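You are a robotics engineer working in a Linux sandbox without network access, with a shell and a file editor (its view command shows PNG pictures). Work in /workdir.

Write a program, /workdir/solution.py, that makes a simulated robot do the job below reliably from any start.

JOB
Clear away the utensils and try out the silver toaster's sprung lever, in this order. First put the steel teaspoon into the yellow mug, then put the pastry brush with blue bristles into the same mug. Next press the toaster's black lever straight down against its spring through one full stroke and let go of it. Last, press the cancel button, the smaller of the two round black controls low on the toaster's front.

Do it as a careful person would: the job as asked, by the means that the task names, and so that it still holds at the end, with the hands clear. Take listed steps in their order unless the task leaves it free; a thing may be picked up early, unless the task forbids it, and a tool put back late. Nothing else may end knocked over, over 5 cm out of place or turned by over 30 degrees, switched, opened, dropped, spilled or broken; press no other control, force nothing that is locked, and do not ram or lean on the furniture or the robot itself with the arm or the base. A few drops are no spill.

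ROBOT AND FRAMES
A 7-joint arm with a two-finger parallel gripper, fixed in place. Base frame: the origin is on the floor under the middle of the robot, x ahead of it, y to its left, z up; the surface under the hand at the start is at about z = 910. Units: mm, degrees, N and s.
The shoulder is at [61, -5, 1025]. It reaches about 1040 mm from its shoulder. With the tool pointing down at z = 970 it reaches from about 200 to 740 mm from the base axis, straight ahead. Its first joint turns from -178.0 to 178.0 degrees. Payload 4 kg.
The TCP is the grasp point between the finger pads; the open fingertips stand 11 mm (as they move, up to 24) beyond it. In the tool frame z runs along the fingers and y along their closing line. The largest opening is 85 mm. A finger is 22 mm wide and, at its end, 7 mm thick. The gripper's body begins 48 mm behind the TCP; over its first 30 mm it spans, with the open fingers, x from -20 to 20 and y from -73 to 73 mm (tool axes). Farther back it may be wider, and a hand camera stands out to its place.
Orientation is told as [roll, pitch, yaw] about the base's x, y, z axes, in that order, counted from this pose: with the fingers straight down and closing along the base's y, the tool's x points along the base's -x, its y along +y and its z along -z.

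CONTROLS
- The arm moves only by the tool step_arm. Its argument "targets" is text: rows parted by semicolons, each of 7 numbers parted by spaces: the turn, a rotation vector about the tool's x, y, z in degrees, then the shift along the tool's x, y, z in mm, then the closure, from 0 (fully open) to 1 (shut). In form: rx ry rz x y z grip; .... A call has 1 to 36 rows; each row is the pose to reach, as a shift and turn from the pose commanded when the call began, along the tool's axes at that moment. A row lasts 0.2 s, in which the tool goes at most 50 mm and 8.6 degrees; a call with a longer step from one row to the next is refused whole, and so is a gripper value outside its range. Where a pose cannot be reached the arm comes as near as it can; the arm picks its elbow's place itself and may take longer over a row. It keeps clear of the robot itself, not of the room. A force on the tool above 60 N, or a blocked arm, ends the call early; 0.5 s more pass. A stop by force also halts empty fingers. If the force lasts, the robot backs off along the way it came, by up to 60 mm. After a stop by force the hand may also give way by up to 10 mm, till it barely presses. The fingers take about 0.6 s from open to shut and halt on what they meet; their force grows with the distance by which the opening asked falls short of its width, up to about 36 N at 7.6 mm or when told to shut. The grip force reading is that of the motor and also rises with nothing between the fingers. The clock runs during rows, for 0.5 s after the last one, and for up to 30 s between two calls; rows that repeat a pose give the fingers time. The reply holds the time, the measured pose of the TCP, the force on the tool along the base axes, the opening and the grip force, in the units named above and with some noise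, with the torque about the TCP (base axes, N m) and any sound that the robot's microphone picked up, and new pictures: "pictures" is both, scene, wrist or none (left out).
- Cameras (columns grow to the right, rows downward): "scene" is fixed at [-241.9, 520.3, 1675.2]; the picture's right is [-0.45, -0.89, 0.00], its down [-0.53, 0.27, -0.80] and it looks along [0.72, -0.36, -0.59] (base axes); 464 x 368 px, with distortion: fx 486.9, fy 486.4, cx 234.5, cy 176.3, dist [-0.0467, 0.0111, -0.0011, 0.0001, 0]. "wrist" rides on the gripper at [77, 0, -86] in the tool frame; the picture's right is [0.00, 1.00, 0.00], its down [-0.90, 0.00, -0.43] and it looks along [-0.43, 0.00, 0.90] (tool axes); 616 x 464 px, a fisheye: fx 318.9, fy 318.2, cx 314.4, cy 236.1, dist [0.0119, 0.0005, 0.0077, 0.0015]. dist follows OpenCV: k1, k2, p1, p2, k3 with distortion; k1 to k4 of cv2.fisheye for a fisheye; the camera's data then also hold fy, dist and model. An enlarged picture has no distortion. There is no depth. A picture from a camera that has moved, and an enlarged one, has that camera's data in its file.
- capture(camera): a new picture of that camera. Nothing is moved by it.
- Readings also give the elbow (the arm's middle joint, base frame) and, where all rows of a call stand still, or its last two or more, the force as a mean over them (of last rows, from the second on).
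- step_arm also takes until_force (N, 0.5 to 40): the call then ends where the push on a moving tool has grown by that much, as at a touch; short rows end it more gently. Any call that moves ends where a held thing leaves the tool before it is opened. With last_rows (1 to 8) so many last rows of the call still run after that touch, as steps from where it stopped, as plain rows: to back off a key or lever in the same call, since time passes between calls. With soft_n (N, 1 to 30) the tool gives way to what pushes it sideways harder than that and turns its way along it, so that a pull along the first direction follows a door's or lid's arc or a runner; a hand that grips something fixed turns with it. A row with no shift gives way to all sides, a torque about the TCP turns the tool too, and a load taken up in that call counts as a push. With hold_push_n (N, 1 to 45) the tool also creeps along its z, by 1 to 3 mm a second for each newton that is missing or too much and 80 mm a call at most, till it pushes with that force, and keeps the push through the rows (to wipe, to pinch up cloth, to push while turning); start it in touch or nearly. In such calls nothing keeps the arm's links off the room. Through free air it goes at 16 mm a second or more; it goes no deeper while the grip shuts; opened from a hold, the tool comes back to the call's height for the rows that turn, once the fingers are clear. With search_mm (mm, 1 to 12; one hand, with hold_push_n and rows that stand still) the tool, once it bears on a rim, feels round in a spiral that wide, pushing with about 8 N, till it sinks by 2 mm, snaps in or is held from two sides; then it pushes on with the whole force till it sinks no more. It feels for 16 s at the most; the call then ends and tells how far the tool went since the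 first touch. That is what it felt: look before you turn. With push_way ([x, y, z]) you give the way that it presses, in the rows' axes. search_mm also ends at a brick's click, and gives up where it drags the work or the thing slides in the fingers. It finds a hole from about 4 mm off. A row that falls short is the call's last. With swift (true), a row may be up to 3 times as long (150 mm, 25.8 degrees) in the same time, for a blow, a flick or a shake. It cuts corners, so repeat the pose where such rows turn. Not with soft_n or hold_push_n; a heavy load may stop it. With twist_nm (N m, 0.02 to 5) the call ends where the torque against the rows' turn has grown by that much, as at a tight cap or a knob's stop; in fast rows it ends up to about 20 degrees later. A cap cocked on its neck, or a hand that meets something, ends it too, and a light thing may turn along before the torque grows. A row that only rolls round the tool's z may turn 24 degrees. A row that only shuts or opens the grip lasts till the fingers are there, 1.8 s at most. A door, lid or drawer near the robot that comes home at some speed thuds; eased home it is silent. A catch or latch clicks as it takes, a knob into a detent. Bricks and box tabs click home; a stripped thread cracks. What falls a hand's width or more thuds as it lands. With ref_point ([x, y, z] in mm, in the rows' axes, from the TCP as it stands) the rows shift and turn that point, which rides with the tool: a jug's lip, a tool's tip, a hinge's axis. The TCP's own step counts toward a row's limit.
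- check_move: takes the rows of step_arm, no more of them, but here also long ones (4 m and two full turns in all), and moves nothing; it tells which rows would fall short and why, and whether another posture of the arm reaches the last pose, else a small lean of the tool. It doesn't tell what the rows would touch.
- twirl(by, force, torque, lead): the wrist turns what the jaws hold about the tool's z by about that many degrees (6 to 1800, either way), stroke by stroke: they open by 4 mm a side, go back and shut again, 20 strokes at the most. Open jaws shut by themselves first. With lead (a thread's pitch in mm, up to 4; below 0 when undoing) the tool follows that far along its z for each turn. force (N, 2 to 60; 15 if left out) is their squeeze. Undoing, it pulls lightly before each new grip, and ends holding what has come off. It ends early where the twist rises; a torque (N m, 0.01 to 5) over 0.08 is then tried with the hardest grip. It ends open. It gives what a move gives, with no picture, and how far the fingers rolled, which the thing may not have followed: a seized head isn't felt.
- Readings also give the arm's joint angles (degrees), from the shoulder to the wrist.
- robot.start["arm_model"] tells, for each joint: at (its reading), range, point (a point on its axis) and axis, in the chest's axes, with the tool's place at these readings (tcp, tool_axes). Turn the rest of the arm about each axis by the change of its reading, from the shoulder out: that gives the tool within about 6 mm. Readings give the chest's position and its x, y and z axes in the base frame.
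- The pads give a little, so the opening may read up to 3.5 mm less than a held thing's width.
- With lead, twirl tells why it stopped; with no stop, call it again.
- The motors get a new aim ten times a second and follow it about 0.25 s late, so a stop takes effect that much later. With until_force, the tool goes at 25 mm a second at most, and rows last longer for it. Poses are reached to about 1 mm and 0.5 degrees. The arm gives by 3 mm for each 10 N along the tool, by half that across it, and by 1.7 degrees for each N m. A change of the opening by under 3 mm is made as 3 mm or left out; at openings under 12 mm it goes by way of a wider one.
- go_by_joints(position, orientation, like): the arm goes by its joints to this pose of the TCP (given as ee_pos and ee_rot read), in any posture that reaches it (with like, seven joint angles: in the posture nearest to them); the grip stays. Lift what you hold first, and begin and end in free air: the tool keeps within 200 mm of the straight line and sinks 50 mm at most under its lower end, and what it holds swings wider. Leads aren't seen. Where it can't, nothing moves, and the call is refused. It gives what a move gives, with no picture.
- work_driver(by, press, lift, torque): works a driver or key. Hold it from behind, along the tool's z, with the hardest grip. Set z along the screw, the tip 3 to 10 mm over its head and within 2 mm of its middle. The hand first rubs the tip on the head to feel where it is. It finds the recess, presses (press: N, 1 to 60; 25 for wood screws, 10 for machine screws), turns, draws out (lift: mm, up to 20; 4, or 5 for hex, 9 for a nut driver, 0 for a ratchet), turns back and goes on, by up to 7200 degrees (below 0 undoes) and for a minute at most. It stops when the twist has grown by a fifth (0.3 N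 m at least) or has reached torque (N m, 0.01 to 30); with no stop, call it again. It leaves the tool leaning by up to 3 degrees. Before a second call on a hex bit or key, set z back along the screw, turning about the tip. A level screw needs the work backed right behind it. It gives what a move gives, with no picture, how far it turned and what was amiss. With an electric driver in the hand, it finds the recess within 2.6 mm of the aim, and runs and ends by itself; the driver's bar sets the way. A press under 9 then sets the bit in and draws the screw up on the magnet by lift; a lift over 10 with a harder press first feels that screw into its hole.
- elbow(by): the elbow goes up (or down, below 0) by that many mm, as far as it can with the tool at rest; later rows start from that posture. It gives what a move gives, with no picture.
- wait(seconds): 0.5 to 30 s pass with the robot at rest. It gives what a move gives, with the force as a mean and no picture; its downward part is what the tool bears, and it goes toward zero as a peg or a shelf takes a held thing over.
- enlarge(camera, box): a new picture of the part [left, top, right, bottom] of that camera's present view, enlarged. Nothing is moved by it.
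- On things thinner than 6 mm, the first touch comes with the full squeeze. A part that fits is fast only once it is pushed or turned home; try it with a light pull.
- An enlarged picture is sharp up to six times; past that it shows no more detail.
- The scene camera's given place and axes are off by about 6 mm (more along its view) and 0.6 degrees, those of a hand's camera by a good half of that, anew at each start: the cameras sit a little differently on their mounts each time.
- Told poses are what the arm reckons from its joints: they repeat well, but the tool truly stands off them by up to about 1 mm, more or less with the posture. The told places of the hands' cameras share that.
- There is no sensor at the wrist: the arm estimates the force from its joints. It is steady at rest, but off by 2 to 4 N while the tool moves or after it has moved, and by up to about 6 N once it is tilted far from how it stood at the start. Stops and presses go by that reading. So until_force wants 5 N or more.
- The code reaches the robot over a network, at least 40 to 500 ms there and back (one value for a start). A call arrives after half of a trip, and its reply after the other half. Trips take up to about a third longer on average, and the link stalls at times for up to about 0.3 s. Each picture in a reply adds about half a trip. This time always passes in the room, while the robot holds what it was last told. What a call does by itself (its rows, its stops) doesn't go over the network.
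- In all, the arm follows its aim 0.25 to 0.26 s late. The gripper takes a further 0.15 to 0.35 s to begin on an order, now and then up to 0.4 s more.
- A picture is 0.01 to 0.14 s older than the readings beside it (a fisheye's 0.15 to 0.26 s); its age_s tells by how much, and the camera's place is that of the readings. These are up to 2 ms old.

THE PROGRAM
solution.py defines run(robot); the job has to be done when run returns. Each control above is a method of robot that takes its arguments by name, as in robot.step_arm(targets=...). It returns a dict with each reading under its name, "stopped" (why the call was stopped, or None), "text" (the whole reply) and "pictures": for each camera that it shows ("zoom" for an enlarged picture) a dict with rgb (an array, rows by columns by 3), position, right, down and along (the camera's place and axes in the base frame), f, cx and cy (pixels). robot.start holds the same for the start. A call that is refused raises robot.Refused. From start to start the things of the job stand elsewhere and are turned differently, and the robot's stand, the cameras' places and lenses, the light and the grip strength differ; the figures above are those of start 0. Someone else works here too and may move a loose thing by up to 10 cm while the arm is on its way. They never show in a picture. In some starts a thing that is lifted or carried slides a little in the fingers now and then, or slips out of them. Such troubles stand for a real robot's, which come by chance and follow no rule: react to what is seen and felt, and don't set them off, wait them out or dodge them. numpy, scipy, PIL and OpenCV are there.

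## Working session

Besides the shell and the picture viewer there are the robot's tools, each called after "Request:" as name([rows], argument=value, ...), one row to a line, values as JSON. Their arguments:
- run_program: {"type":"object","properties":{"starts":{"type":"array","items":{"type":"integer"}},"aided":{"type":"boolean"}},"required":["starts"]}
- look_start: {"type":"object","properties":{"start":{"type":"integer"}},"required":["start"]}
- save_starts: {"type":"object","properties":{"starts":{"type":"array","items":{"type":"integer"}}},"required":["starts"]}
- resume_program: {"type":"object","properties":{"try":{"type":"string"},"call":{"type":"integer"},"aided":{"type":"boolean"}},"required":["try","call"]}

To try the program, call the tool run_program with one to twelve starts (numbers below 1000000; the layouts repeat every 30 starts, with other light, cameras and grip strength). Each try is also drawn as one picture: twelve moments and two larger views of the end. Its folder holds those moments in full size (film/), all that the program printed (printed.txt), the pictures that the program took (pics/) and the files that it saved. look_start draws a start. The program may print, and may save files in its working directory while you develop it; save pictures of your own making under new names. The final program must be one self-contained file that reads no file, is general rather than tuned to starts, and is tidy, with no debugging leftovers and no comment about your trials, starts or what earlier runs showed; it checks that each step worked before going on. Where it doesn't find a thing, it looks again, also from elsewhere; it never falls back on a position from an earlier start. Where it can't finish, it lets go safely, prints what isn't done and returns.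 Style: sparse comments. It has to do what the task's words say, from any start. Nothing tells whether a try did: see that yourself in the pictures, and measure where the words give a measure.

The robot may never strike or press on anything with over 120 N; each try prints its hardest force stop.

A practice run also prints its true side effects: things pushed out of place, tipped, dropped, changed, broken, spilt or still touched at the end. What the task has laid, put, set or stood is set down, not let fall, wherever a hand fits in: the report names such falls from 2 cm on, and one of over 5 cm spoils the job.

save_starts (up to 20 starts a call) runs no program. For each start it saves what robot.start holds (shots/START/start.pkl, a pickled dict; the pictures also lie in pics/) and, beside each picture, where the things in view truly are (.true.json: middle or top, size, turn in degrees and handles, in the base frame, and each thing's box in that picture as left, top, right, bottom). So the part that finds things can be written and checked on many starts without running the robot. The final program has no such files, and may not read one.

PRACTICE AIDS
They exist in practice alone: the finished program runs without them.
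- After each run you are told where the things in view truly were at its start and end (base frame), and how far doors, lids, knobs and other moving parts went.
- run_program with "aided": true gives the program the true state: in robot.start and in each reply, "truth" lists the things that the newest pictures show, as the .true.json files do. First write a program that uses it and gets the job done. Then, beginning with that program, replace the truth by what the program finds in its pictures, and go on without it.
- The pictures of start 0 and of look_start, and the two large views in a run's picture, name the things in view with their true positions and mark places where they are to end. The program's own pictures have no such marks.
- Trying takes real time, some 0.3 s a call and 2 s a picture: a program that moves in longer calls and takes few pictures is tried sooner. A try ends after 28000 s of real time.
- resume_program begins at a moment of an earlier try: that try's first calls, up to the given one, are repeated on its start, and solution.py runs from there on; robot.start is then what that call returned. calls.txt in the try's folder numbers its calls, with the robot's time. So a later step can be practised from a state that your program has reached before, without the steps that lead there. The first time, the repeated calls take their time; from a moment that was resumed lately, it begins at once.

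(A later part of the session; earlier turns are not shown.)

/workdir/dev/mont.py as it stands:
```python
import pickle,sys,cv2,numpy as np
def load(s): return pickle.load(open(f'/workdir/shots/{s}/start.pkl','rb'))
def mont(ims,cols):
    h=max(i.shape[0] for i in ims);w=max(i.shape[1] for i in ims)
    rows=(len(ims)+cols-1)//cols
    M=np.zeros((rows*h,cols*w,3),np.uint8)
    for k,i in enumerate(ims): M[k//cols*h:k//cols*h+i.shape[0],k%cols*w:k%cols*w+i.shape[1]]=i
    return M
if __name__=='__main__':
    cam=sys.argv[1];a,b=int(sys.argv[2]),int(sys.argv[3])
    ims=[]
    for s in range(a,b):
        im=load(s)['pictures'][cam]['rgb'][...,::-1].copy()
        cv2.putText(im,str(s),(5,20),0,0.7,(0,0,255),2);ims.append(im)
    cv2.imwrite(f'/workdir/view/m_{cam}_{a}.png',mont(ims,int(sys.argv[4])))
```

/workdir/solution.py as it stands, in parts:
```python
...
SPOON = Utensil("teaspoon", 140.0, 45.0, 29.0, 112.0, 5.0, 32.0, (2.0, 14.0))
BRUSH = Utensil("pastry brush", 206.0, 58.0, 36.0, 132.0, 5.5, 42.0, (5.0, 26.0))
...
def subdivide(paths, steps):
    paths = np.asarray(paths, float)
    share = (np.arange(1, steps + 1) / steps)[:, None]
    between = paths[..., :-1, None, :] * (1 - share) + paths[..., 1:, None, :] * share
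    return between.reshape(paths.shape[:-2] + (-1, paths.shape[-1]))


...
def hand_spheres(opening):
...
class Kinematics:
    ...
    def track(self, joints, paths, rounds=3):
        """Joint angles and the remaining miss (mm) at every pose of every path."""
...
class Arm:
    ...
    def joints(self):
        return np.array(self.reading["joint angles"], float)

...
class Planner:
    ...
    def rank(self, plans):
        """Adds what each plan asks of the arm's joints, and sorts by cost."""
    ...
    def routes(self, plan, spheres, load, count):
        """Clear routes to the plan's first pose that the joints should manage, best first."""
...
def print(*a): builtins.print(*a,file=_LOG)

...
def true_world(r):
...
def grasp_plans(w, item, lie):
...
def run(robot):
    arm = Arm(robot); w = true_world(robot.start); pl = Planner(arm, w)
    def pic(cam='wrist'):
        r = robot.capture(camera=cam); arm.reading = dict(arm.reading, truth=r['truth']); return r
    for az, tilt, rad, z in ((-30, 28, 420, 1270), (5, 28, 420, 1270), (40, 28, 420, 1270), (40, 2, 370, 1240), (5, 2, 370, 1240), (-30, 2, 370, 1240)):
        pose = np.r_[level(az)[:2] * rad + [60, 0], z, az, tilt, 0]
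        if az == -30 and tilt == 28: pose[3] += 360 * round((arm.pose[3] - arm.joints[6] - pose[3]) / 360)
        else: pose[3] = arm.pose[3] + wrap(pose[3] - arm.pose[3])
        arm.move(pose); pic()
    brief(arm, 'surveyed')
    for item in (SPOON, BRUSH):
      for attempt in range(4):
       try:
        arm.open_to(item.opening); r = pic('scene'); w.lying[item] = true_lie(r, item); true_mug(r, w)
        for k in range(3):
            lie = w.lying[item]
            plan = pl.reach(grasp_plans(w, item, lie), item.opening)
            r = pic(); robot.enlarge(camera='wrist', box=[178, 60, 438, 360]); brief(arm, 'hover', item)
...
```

```bash
cd /workdir; for s in 3 9 21; do echo == $s; sed -E 's/ F=\[[^]]*\]//; s/ +/ /g; s/stop=stopped in row [0-9]+: the force[^|]*/FS /; s/ gf=[0-9.]+//' runs/007_start$s/log.txt | grep -av "^mug\|^at \|^low\|^near\|^mid\|^lever [0-9]\|^surv\|^open\|^end\|^up" | cut -c1-230; done
```

```text
== 3
hover t=28.5 [203.0, 407.4, 1025.7] pose=[-73. 18. 0.] w=31.6 q=[ 79 29 4 74 8 92 -150] stop= | c=[213.0, 366.0, 917.0] yaw=-73.0 tilt=0 z=[910.0, 924.0] tool c=[ 7. 3. 117.] h=[-11. 3. 111.]
touch True dz=-1.2 t=33.2 [199.6, 408.1, 936.0] pose=[-73. 18. 0.] w=31.6 q=[ 79 34 4 84 7 78 -151] FS | c=[213.0, 366.0, 917.0] yaw=-73.0 tilt=0 z=[910.0, 924.0] tool c=[36. -0. 32.] h=[18. -0. 26.]
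shut t=35.3 [200.2, 410.0, 938.7] pose=[-73. 18. 0.] w=0.0 q=[ 80 34 4 83 7 79 -151] stop= | c=[213.0, 366.0, 917.0] yaw=-73.0 tilt=3 z=[909.0, 925.0] tool c=[37. 1. 35.] h=[19. 1. 29.]
INTERRUPTED stopped in row 3: the held thing left the tool; the commanded pose is now the measured one
int t=36.2 [199.7, 408.5, 959.4] pose=[-73. 18. 0.] w=0.0 q=[ 80 32 4 82 7 82 -151] stop=stopped in row 3: the held thing left the tool; the commande | c=[213.0, 365.0, 917.0] yaw=-72.0 tilt=5 z=[909.0, 925.0] tool c=[30. -0. 54.]
hover t=39.6 [198.8, 407.5, 1026.3] pose=[-72. 25. 0.] w=32.0 q=[ 82 34 5 69 10 99 -150] stop= | c=[213.0, 365.0, 917.0] yaw=-72.0 tilt=5 z=[909.0, 925.0] tool c=[ -5. -0. 118.] h=[-23. -1. 110.]
touch True dz=-0.5 t=44.1 [199.3, 409.1, 935.9] pose=[-72. 25. 0.] w=32.0 q=[ 82 38 5 78 9 86 -152] FS | c=[213.0, 365.0, 917.0] yaw=-72.0 tilt=5 z=[909.0, 925.0] tool c=[34. 0. 37.] h=[16. 0. 28.]
shut t=46.2 [199.1, 408.4, 936.9] pose=[-72. 25. 0.] w=8.8 q=[ 82 38 5 78 9 86 -152] stop= | c=[213.0, 365.0, 917.0] yaw=-72.0 tilt=5 z=[909.0, 925.0] tool c=[33. 0. 37.] h=[15. 0. 29.]
lifted t=47.8 [198.2, 408.3, 986.0] pose=[-72. 25. 0.] w=8.8 q=[ 82 35 5 73 9 93 -151] stop= | c=[212.0, 365.0, 966.0] yaw=-73.0 tilt=5 z=[958.0, 975.0] tool c=[33. 0. 37.] h=[15. 0. 29.]
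over t=57.9 [368.1, -87.0, 1157.9] pose=[105. -58. 0.] w=8.8 q=[ 39 0 4 113 53 93 60] stop= | c=[373.0, -100.0, 1111.0] yaw=99.0 tilt=83 z=[1041.0, 1181.0] tool c=[33. 1. 36.] h=[15. 1. 29.]
down False dz=-3.0 t=67.3 [373.7, -106.0, 1032.6] pose=[105. -50. 0.] w=8.8 q=[ 32 7 7 126 52 71 51] stop= | c=[376.0, -113.0, 984.0] yaw=103.0 tilt=75 z=[914.0, 1053.0] tool c=[33. 1. 37.] h=[15. 0. 28.]
away t=70.3 [360.6, -61.2, 1089.3] pose=[105. -50. 0.] w=31.6 q=[ 38 2 3 118 46 84 55] stop= | c=[377.0, -119.0, 982.0] yaw=103.0 tilt=70 z=[914.0, 1050.0] tool c=[ 44. -0. 115.] h=[ 25. 0. 109.]
hover t=77.5 [488.5, 300.2, 1215.6] pose=[ 0. 25. 0.] w=42.4 q=[ 57 16 18 62 11 83 -40] stop= | c=[520.0, 300.0, 1105.0] yaw=0.0 tilt=0 z=[1100.0, 1111.0] tool c=[-18. -0. 114.] h=[-54. 0. 97.]
shut t=81.5 [486.8, 299.7, 1128.0] pose=[ 0. 25. 0.] w=17.6 q=[ 60 15 20 80 12 68 -44] stop= | c=[550.0, 296.0, 1106.0] yaw=-3.0 tilt=0 z=[1100.0, 1111.0] tool c=[48. 4. 47.] h=[13. 1. 31.]
lifted t=83.0 [487.6, 299.6, 1177.3] pose=[ 0. 25. 0.] w=17.6 q=[ 59 15 20 71 11 76 -42] stop= | c=[551.0, 296.0, 1154.0] yaw=-3.0 tilt=0 z=[1149.0, 1160.0] tool c=[48. 4. 48.] h=[13. 2. 32.]
over t=92.3 [367.7, -82.3, 1177.5] pose=[105. -58. 0.] w=17.6 q=[ 51 -1 16 110 53 96 62] stop= | c=[375.0, -96.0, 1112.0] yaw=80.0 tilt=83 z=[1008.0, 1216.0] tool c=[48. 3. 47.] h=[13. 1. 31.]
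down True dz=30.9 t=98.3 [370.2, -89.5, 1086.3] pose=[105. -53. 0.] w=17.2 q=[ 47 3 17 120 50 80 56] FS | c=[375.0, -98.0, 1019.0] yaw=96.0 tilt=79 z=[917.0, 1122.0] tool c=[48. 2. 48.] h=[13. 1. 32.]
away t=101.1 [358.8, -51.1, 1108.5] pose=[105. -50. 0.] w=42.0 q=[ 50 2 14 114 45 88 57] stop= | c=[384.0, -123.0, 1011.0] yaw=104.0 tilt=62 z=[917.0, 1106.0] tool c=[ 26. 6. 121.] h=[-13. 5. 115.]
lever t=106.8 [393.6, 299.9, 1136.4] pose=[180. -15. 0.] w=0.0 q=[ 56 10 8 80 10 80 131] stop= 
button 75.4 t=124.0 [340.7, 331.0, 976.0] pose=[180. -48. 0.] w=0.0 q=[ 74 19 -9 121 67 57 50] stop= 
press True -0.0 None [0.39510751 0.4 0.01456452] t=129.9 [390.2, 330.4, 955.9] pose=[180. -48. 0.] w=0.0 q=[ 68 22 -6 121 74 50 49] FS 
== 9
FAIL no clear way there
hover t=35.2 [485.0, 251.3, 1218.5] pose=[-360. 25. 0.] w=42.5 q=[ 24 12 -22 67 22 84 -44] stop= | c=[520.0, 250.0, 1105.0] yaw=0.0 tilt=0 z=[1100.0, 1111.0] tool c=[-16. 1. 118.] h=[-51. 1. 101.]
shut t=42.5 [487.3, 250.0, 1127.1] pose=[-360. 25. 0.] w=16.4 q=[ 23 12 -22 84 23 68 -49] stop= | c=[520.0, 250.0, 1106.0] yaw=0.0 tilt=0 z=[1100.0, 1112.0] tool c=[21. -0. 33.] h=[-14. -0. 18.]
lifted t=44.6 [486.3, 250.1, 1177.8] pose=[-360. 25. 0.] w=16.4 q=[ 23 12 -22 76 22 76 -46] stop= | c=[519.0, 250.0, 1156.0] yaw=0.0 tilt=0 z=[1150.0, 1162.0] tool c=[21. 0. 33.] h=[-14. 0. 18.]
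over t=56.9 [471.2, 41.1, 1177.4] pose=[-210. -58. 0.] w=16.4 q=[ 33 -6 -9 115 62 64 82] stop= | c=[487.0, 33.0, 1142.0] yaw=149.0 tilt=83 z=[1039.0, 1246.0] tool c=[21. 1. 34.] h=[-15. 0. 17.]
down True dz=0.5 t=69.0 [483.6, 34.2, 1055.2] pose=[-210. -50. 0.] w=16.4 q=[ 28 2 -6 125 67 49 70] FS | c=[494.0, 29.0, 1018.0] yaw=149.0 tilt=75 z=[917.0, 1119.0] tool c=[21. 0. 33.] h=[-15. 0. 18.]
away t=73.5 [442.8, 57.6, 1108.0] pose=[-210. -50. 0.] w=42.5 q=[ 32 -4 -11 120 56 61 79] stop= | c=[510.0, 19.0, 1007.0] yaw=150.0 tilt=58 z=[916.0, 1098.0] tool c=[ 28. -0. 124.] h=[-11. -1. 119.]
lever t=80.3 [394.3, 250.4, 1135.4] pose=[-180. -15. 0.] w=0.0 q=[ 37 6 -9 86 12 78 132] stop= 
button 75.4 t=106.2 [341.8, 280.2, 975.4] pose=[-180. -48. 0.] w=0.0 q=[ 69 14 -12 130 70 55 47] stop= 
press True -0.0 1.5 [0.69510751 0.7 0.51456452] t=112.7 [390.5, 280.7, 956.4] pose=[-180. -48. 0.] w=0.0 q=[ 63 18 -8 129 78 49 45] FS 
== 21
hover t=29.7 [523.1, 91.0, 1027.8] pose=[-39. 25. 0.] w=31.6 q=[ 5 17 -26 97 36 62 -84] stop= | c=[559.0, 60.0, 917.0] yaw=-39.0 tilt=0 z=[910.0, 924.0] tool c=[ -4. 2. 120.] h=[-22. 3. 112.]
touch True dz=-1.7 t=37.0 [523.6, 89.1, 935.7] pose=[-39. 25. 0.] w=31.6 q=[ 9 24 -22 107 44 50 -96] FS | c=[559.0, 60.0, 917.0] yaw=-39.0 tilt=0 z=[910.0, 924.0] tool c=[34. 0. 36.] h=[16. 1. 28.]
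shut t=39.9 [524.2, 88.1, 936.8] pose=[-39. 25. 0.] w=8.7 q=[ 9 24 -22 107 43 50 -96] stop= | c=[559.0, 60.0, 917.0] yaw=-40.0 tilt=4 z=[909.0, 925.0] tool c=[32. -0. 37.] h=[15. 0. 29.]
lifted t=41.8 [522.7, 88.5, 988.0] pose=[-39. 25. 0.] w=8.7 q=[ 7 19 -24 102 38 56 -88] stop= | c=[558.0, 61.0, 968.0] yaw=-39.0 tilt=4 z=[960.0, 976.0] tool c=[32. -1. 37.] h=[15. -1. 29.]
over t=54.0 [405.2, -73.9, 1157.0] pose=[105. -58. 0.] w=8.7 q=[ -6 9 -45 106 57 97 58] stop= | c=[409.0, -87.0, 1110.0] yaw=100.0 tilt=83 z=[1040.0, 1180.0] tool c=[33. 0. 37.] h=[15. 0. 29.]
down True dz=-2.4 t=65.8 [409.8, -91.3, 1032.1] pose=[105. -50. 0.] w=8.7 q=[-11 16 -45 119 59 82 44] FS | c=[412.0, -98.0, 984.0] yaw=104.0 tilt=75 z=[915.0, 1053.0] tool c=[32. 1. 36.] h=[15. 0. 28.]
away t=70.0 [396.6, -47.1, 1088.2] pose=[105. -50. 0.] w=31.6 q=[ -7 12 -47 111 52 91 50] stop= | c=[413.0, -103.0, 982.0] yaw=103.0 tilt=70 z=[914.0, 1050.0] tool c=[ 44. 1. 113.] h=[ 25. 1. 107.]
hover t=81.4 [591.7, -237.1, 1218.0] pose=[-45. 25. 0.] w=41.7 q=[-24 23 -12 52 17 84 -29] stop= | c=[615.0, -261.0, 1105.0] yaw=-45.0 tilt=0 z=[1100.0, 1111.0] tool c=[-18. -0. 116.] h=[-52. 0. 100.]
shut t=88.1 [591.5, -237.7, 1127.1] pose=[-45. 25. 0.] w=16.8 q=[-26 21 -11 71 17 66 -33] stop= | c=[615.0, -261.0, 1105.0] yaw=-45.0 tilt=0 z=[1100.0, 1111.0] tool c=[21. -0. 34.] h=[-14. 0. 18.]
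lifted t=90.0 [591.5, -237.6, 1176.9] pose=[-45. 25. 0.] w=16.8 q=[-26 22 -13 61 18 76 -31] stop= | c=[615.0, -261.0, 1155.0] yaw=-45.0 tilt=1 z=[1149.0, 1161.0] tool c=[21. -0. 34.] h=[-14. -0. 19.]
over t=100.8 [402.8, -68.1, 1177.6] pose=[105. -58. 0.] w=16.8 q=[-10 8 -50 103 57 101 60] stop= | c=[408.0, -85.0, 1142.0] yaw=104.0 tilt=83 z=[1039.0, 1245.0] tool c=[21. 1. 34.] h=[-14. 0. 18.]
down True dz=0.6 t=111.8 [406.7, -80.8, 1055.6] pose=[105. -50. 0.] w=16.8 q=[-14 14 -50 116 57 85 47] FS | c=[410.0, -92.0, 1018.0] yaw=104.0 tilt=75 z=[917.0, 1119.0] tool c=[21. -0. 33.] h=[-14. 0. 18.]
away t=116.1 [394.7, -35.8, 1108.6] pose=[105. -50. 0.] w=41.7 q=[ -9 12 -52 107 51 95 52] stop= | c=[412.0, -106.0, 1010.0] yaw=103.0 tilt=61 z=[917.0, 1103.0] tool c=[ 29. -2. 119.] h=[ -9. -3. 112.]
lever t=122.6 [526.1, -173.0, 1136.1] pose=[135. -15. 0.] w=0.0 q=[-45 20 -44 73 24 81 138] stop= 
button 75.4 t=147.6 [526.0, -106.3, 982.0] pose=[105. -40. 0.] w=0.0 q=[-11 28 -33 102 59 72 57] stop= 
press True -0.0 1.7 [1.55947706 0.39739641 0.28475616] t=153.6 [551.5, -145.4, 959.6] pose=[105. -40. 0.] w=0.0 q=[-14 32 -30 100 63 68 59] FS 
```

```bash
cd /workdir; python3 - <<'E'
import cv2,glob,sys
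sys.path.insert(0,'dev')
from mont import mont
ims=[]
for s in (3,21):
    f=sorted(glob.glob(f'runs/007_start{s}/pics/*_wrist.png'))
    ims+= [cv2.resize(cv2.imread(x),None,fx=.75,fy=.75,interpolation=cv2.INTER_AREA) for x in (f[-8],f[-6],f[-5],f[-3])]
cv2.imwrite('view/a.png',mont(ims,4))
E
```

```text
(no output)
```

View /workdir/view/a.png

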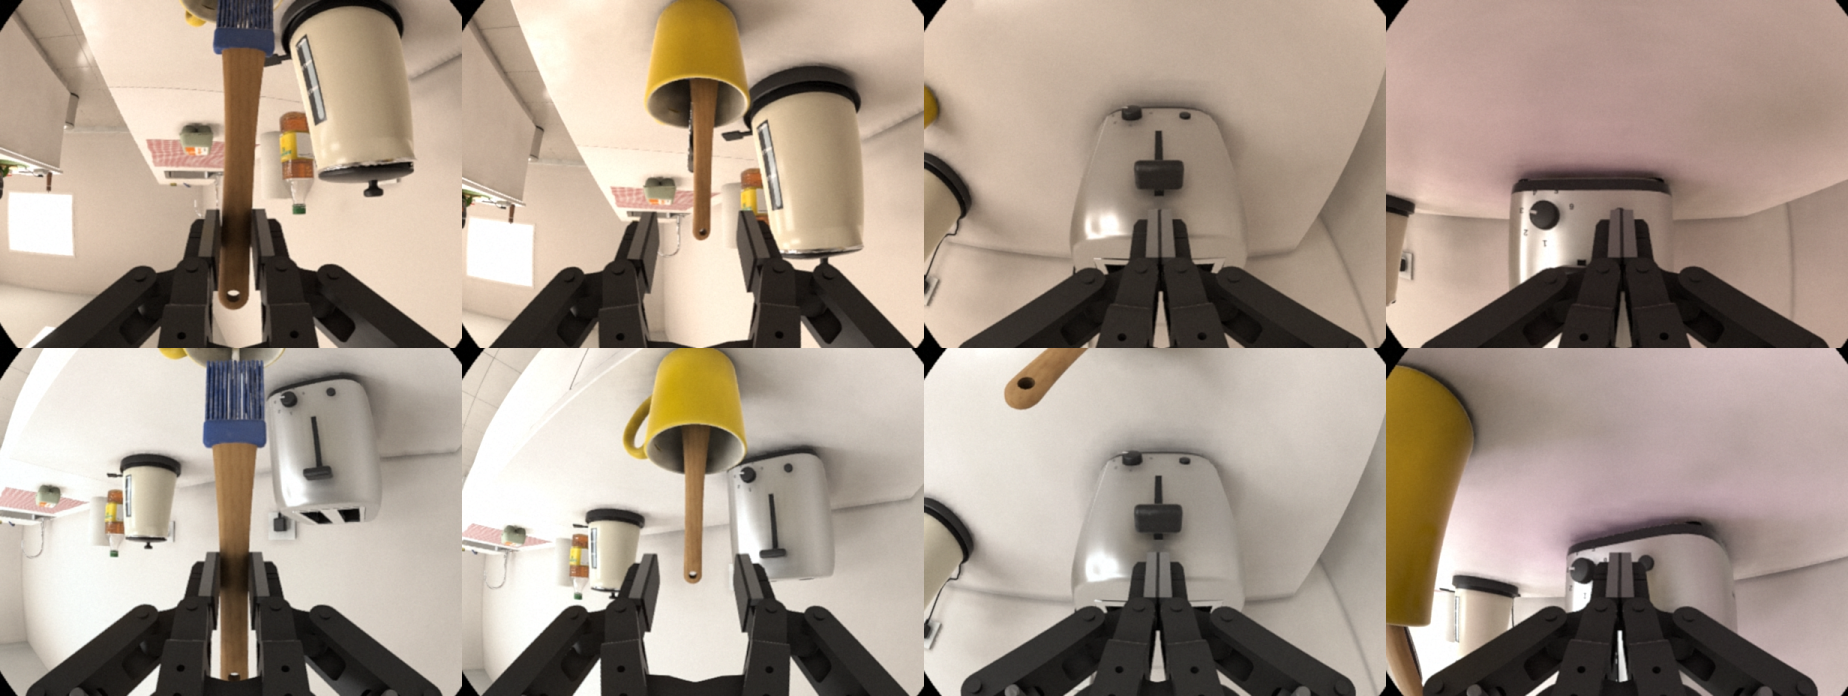

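```bash
cd /workdir; grep -a "^away" runs/007_start1/log.txt runs/007_start2/log.txt | cut -c1-200; grep -a "^surv" runs/007_start9/log.txt; grep -c check_move runs/007_start{1,2,9}/calls.txt; cat > dev/dbg.py <<'E'
import sys,time,pickle,json; sys.path.insert(0,'/workdir')
import os; os.chdir('/tmp')
from solution import *
from builtins import print
def setup(n):
    s=pickle.load(open(f'/workdir/shots/{n}/start.pkl','rb'))
    s['truth']=json.load(open(f'/workdir/shots/{n}/pics/000_scene.true.json'))['things']
    class R: start=s
    arm=Arm(R); w=true_world(s); return arm,w,Planner(arm,w)
import re
for n,tag,item in ((1,'away',BRUSH),(2,'away',BRUSH),(9,'surveyed',SPOON)):
    l=[x for x in open(f'/workdir/runs/007_start{n}/log.txt') if x.startswith(tag)][0]
    g=[np.array(x.replace(',',' ').split(),float) for x in re.findall(r'\[([^\]]*)\]',l)]
    arm,w,pl=setup(n); arm.pose=np.r_[g[0],g[1]]; arm.reading=dict(arm.reading,**{'joint angles':g[3],'ee_pos':g[0]})
    if item is BRUSH: del w.lying[SPOON]
    p=pl.rank(grasp_plans(w,item,w.lying[item])); print(n,[(round(x.cost,1),x.poses[1][3:5].round().tolist()) for x in p[:7]])
    for x in p[:2]:
        r=pl.routes(x,hand_spheres(30),None,120); print(len(r))
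        if r:
            print(r[0].round().astype(int).tolist()); j,m=arm.kinematics.track(arm.joints,subdivide(r[0][None],4)); print(j[0,::3].round().astype(int),m.max())
E
python3 dev/dbg.py
```

```text
runs/007_start1/log.txt:away t=68.2 [405.9, -183.0, 1089.0] pose=[195. -50.   0.] F=[ 4.1 -1.3  0.4] w=31.7 gf=0.0 q=[ -88   86 -151  120   74   93  154] stop=  | c=[462.0, -168.0, 982.0] yaw=-165.0 t
runs/007_start2/log.txt:away t=87.7 [610.5, 59.5, 1089.7] pose=[-180.  -50.    0.] F=[ 0.8  0.2 -0.7] w=31.6 gf=0.0 q=[ 30   6  21 114  26  12 147] stop=  | c=[670.0, 59.0, 983.0] yaw=179.0 tilt=72 z=
surveyed t=23.9 [380.6, -184.6, 1239.9] pose=[-390.    2.    0.] F=[ 0.5  0.9 -2.7] w=85.1 gf=0.0 q=[-22   8  10  61  -2 108   2] stop= 
runs/007_start1/calls.txt:28
runs/007_start2/calls.txt:36
runs/007_start9/calls.txt:10
1 [(np.float64(0.0), [0.0, 25.0]), (np.float64(0.6), [0.0, 18.0]), (np.float64(0.6), [0.0, 32.0]), (np.float64(1.3), [0.0, 10.0]), (np.float64(25.6), [0.0, 2.0])]
24
[[406, -183, 1089, 195, -50, 0], [406, -183, 1092, 195, -50, 0], [415, -102, 1115, 130, -20, 0], [433, 84, 1158, 64, -2, 0], [537, 250, 1217, 0, 25, 0], [537, 250, 1217, 0, 25, 0], [537, 250, 1127, 0, 25, 0], [537, 250, 1177, 0, 25, 0]]
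[[ -88   86 -151  119   73   93  154]
 [ -88   86 -151  119   73   93  154]
 [ -78   44 -126  109   62   96   99]
 [ -49   26  -88   83   36  101   62]
 [ -27   22  -68   69   20   97   13]
 [   8   22  -49   59   36   88  -48]
 [   8   22  -49   59   36   88  -48]
 [   5   22  -49   69   36   80  -51]
 [   4   22  -49   75   36   75  -53]
 [   5   22  -49   68   36   81  -51]] 0.0041689302217698615
24
[[406, -183, 1089, 195, -50, 0], [406, -183, 1098, 195, -50, 0], [405, -44, 1122, 143, -21, 0], [470, 97, 1164, 53, -1, 0], [538, 250, 1217, 0, 18, 0], [538, 250, 1217, 0, 18, 0], [538, 250, 1127, 0, 18, 0], [538, 250, 1177, 0, 18, 0]]
[[ -88   86 -151  119   73   93  154]
 [ -88   85 -151  118   73   93  154]
 [ -78   43 -131  111   60   94  103]
 [ -37   23  -76   78   32  100   64]
 [ -15   24  -56   61   20  100    6]
 [  13   27  -43   49   32   97  -43]
 [  13   26  -42   49   32   97  -43]
 [  10   25  -43   60   30   88  -45]
 [   8   25  -43   67   30   82  -47]
 [  10   25  -43   59   30   89  -45]] 0.004509397019423088
2 [(np.float64(0.0), [0.0, 25.0]), (np.float64(0.6), [0.0, 18.0]), (np.float64(0.6), [0.0, 32.0]), (np.float64(1.3), [0.0, 10.0]), (np.float64(25.6), [0.0, 2.0])]
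12
[[610, 60, 1090, -180, -50, 0], [610, 60, 1111, -180, -50, 0], [536, 100, 1145, -257, -14, 0], [529, 133, 1158, -313, 5, 0], [537, 250, 1217, -360, 25, 0], [537, 250, 1217, -360, 25, 0], [537, 250, 1127, -360, 25, 0], [537, 250, 1177, -360, 25, 0]]
[[ 29   6  20 113  25  13 149]
 [ 28   4  19 111  22  16 152]
 [ 39  22  25  68  13  85 105]
 [ 32  28  32  53 -10 104  69]
 [ 40  21  38  61 -18  93  28]
 [ 64  19  46  62  -5  81 -23]
 [ 64  19  46  62  -5  81 -23]
 [ 67  18  46  71  -3  73 -24]
 [ 68  18  46  77  -3  67 -25]
 [ 66  18  46  70  -3  74 -24]] 0.6150650629723998
4
[[610, 60, 1090, -180, -50, 0], [610, 60, 1125, -180, -50, 0], [580, 108, 1144, -241, -24, 0], [541, 172, 1169, -295, -3, 0], [538, 250, 1217, -360, 18, 0], [538, 250, 1217, -360, 18, 0], [538, 250, 1127, -360, 18, 0], [538, 250, 1177, -360, 18, 0]]
[[ 29   5  20 113  24  14 150]
 [ 27   4  18 109  20  19 154]
 [ 40  21  21  72  21  76 110]
 [ 33  35  26  40  -1 109  81]
 [ 33  31  30  42 -17 108  36]
 [ 54  24  41  51 -10  93 -20]
 [ 54  24  41  51 -10  93 -20]
 [ 57  22  42  62  -9  83 -20]
 [ 59  22  41  69  -8  77 -21]
 [ 57  23  42  61  -9  84 -20]] 0.25077173478320314
9 []
```

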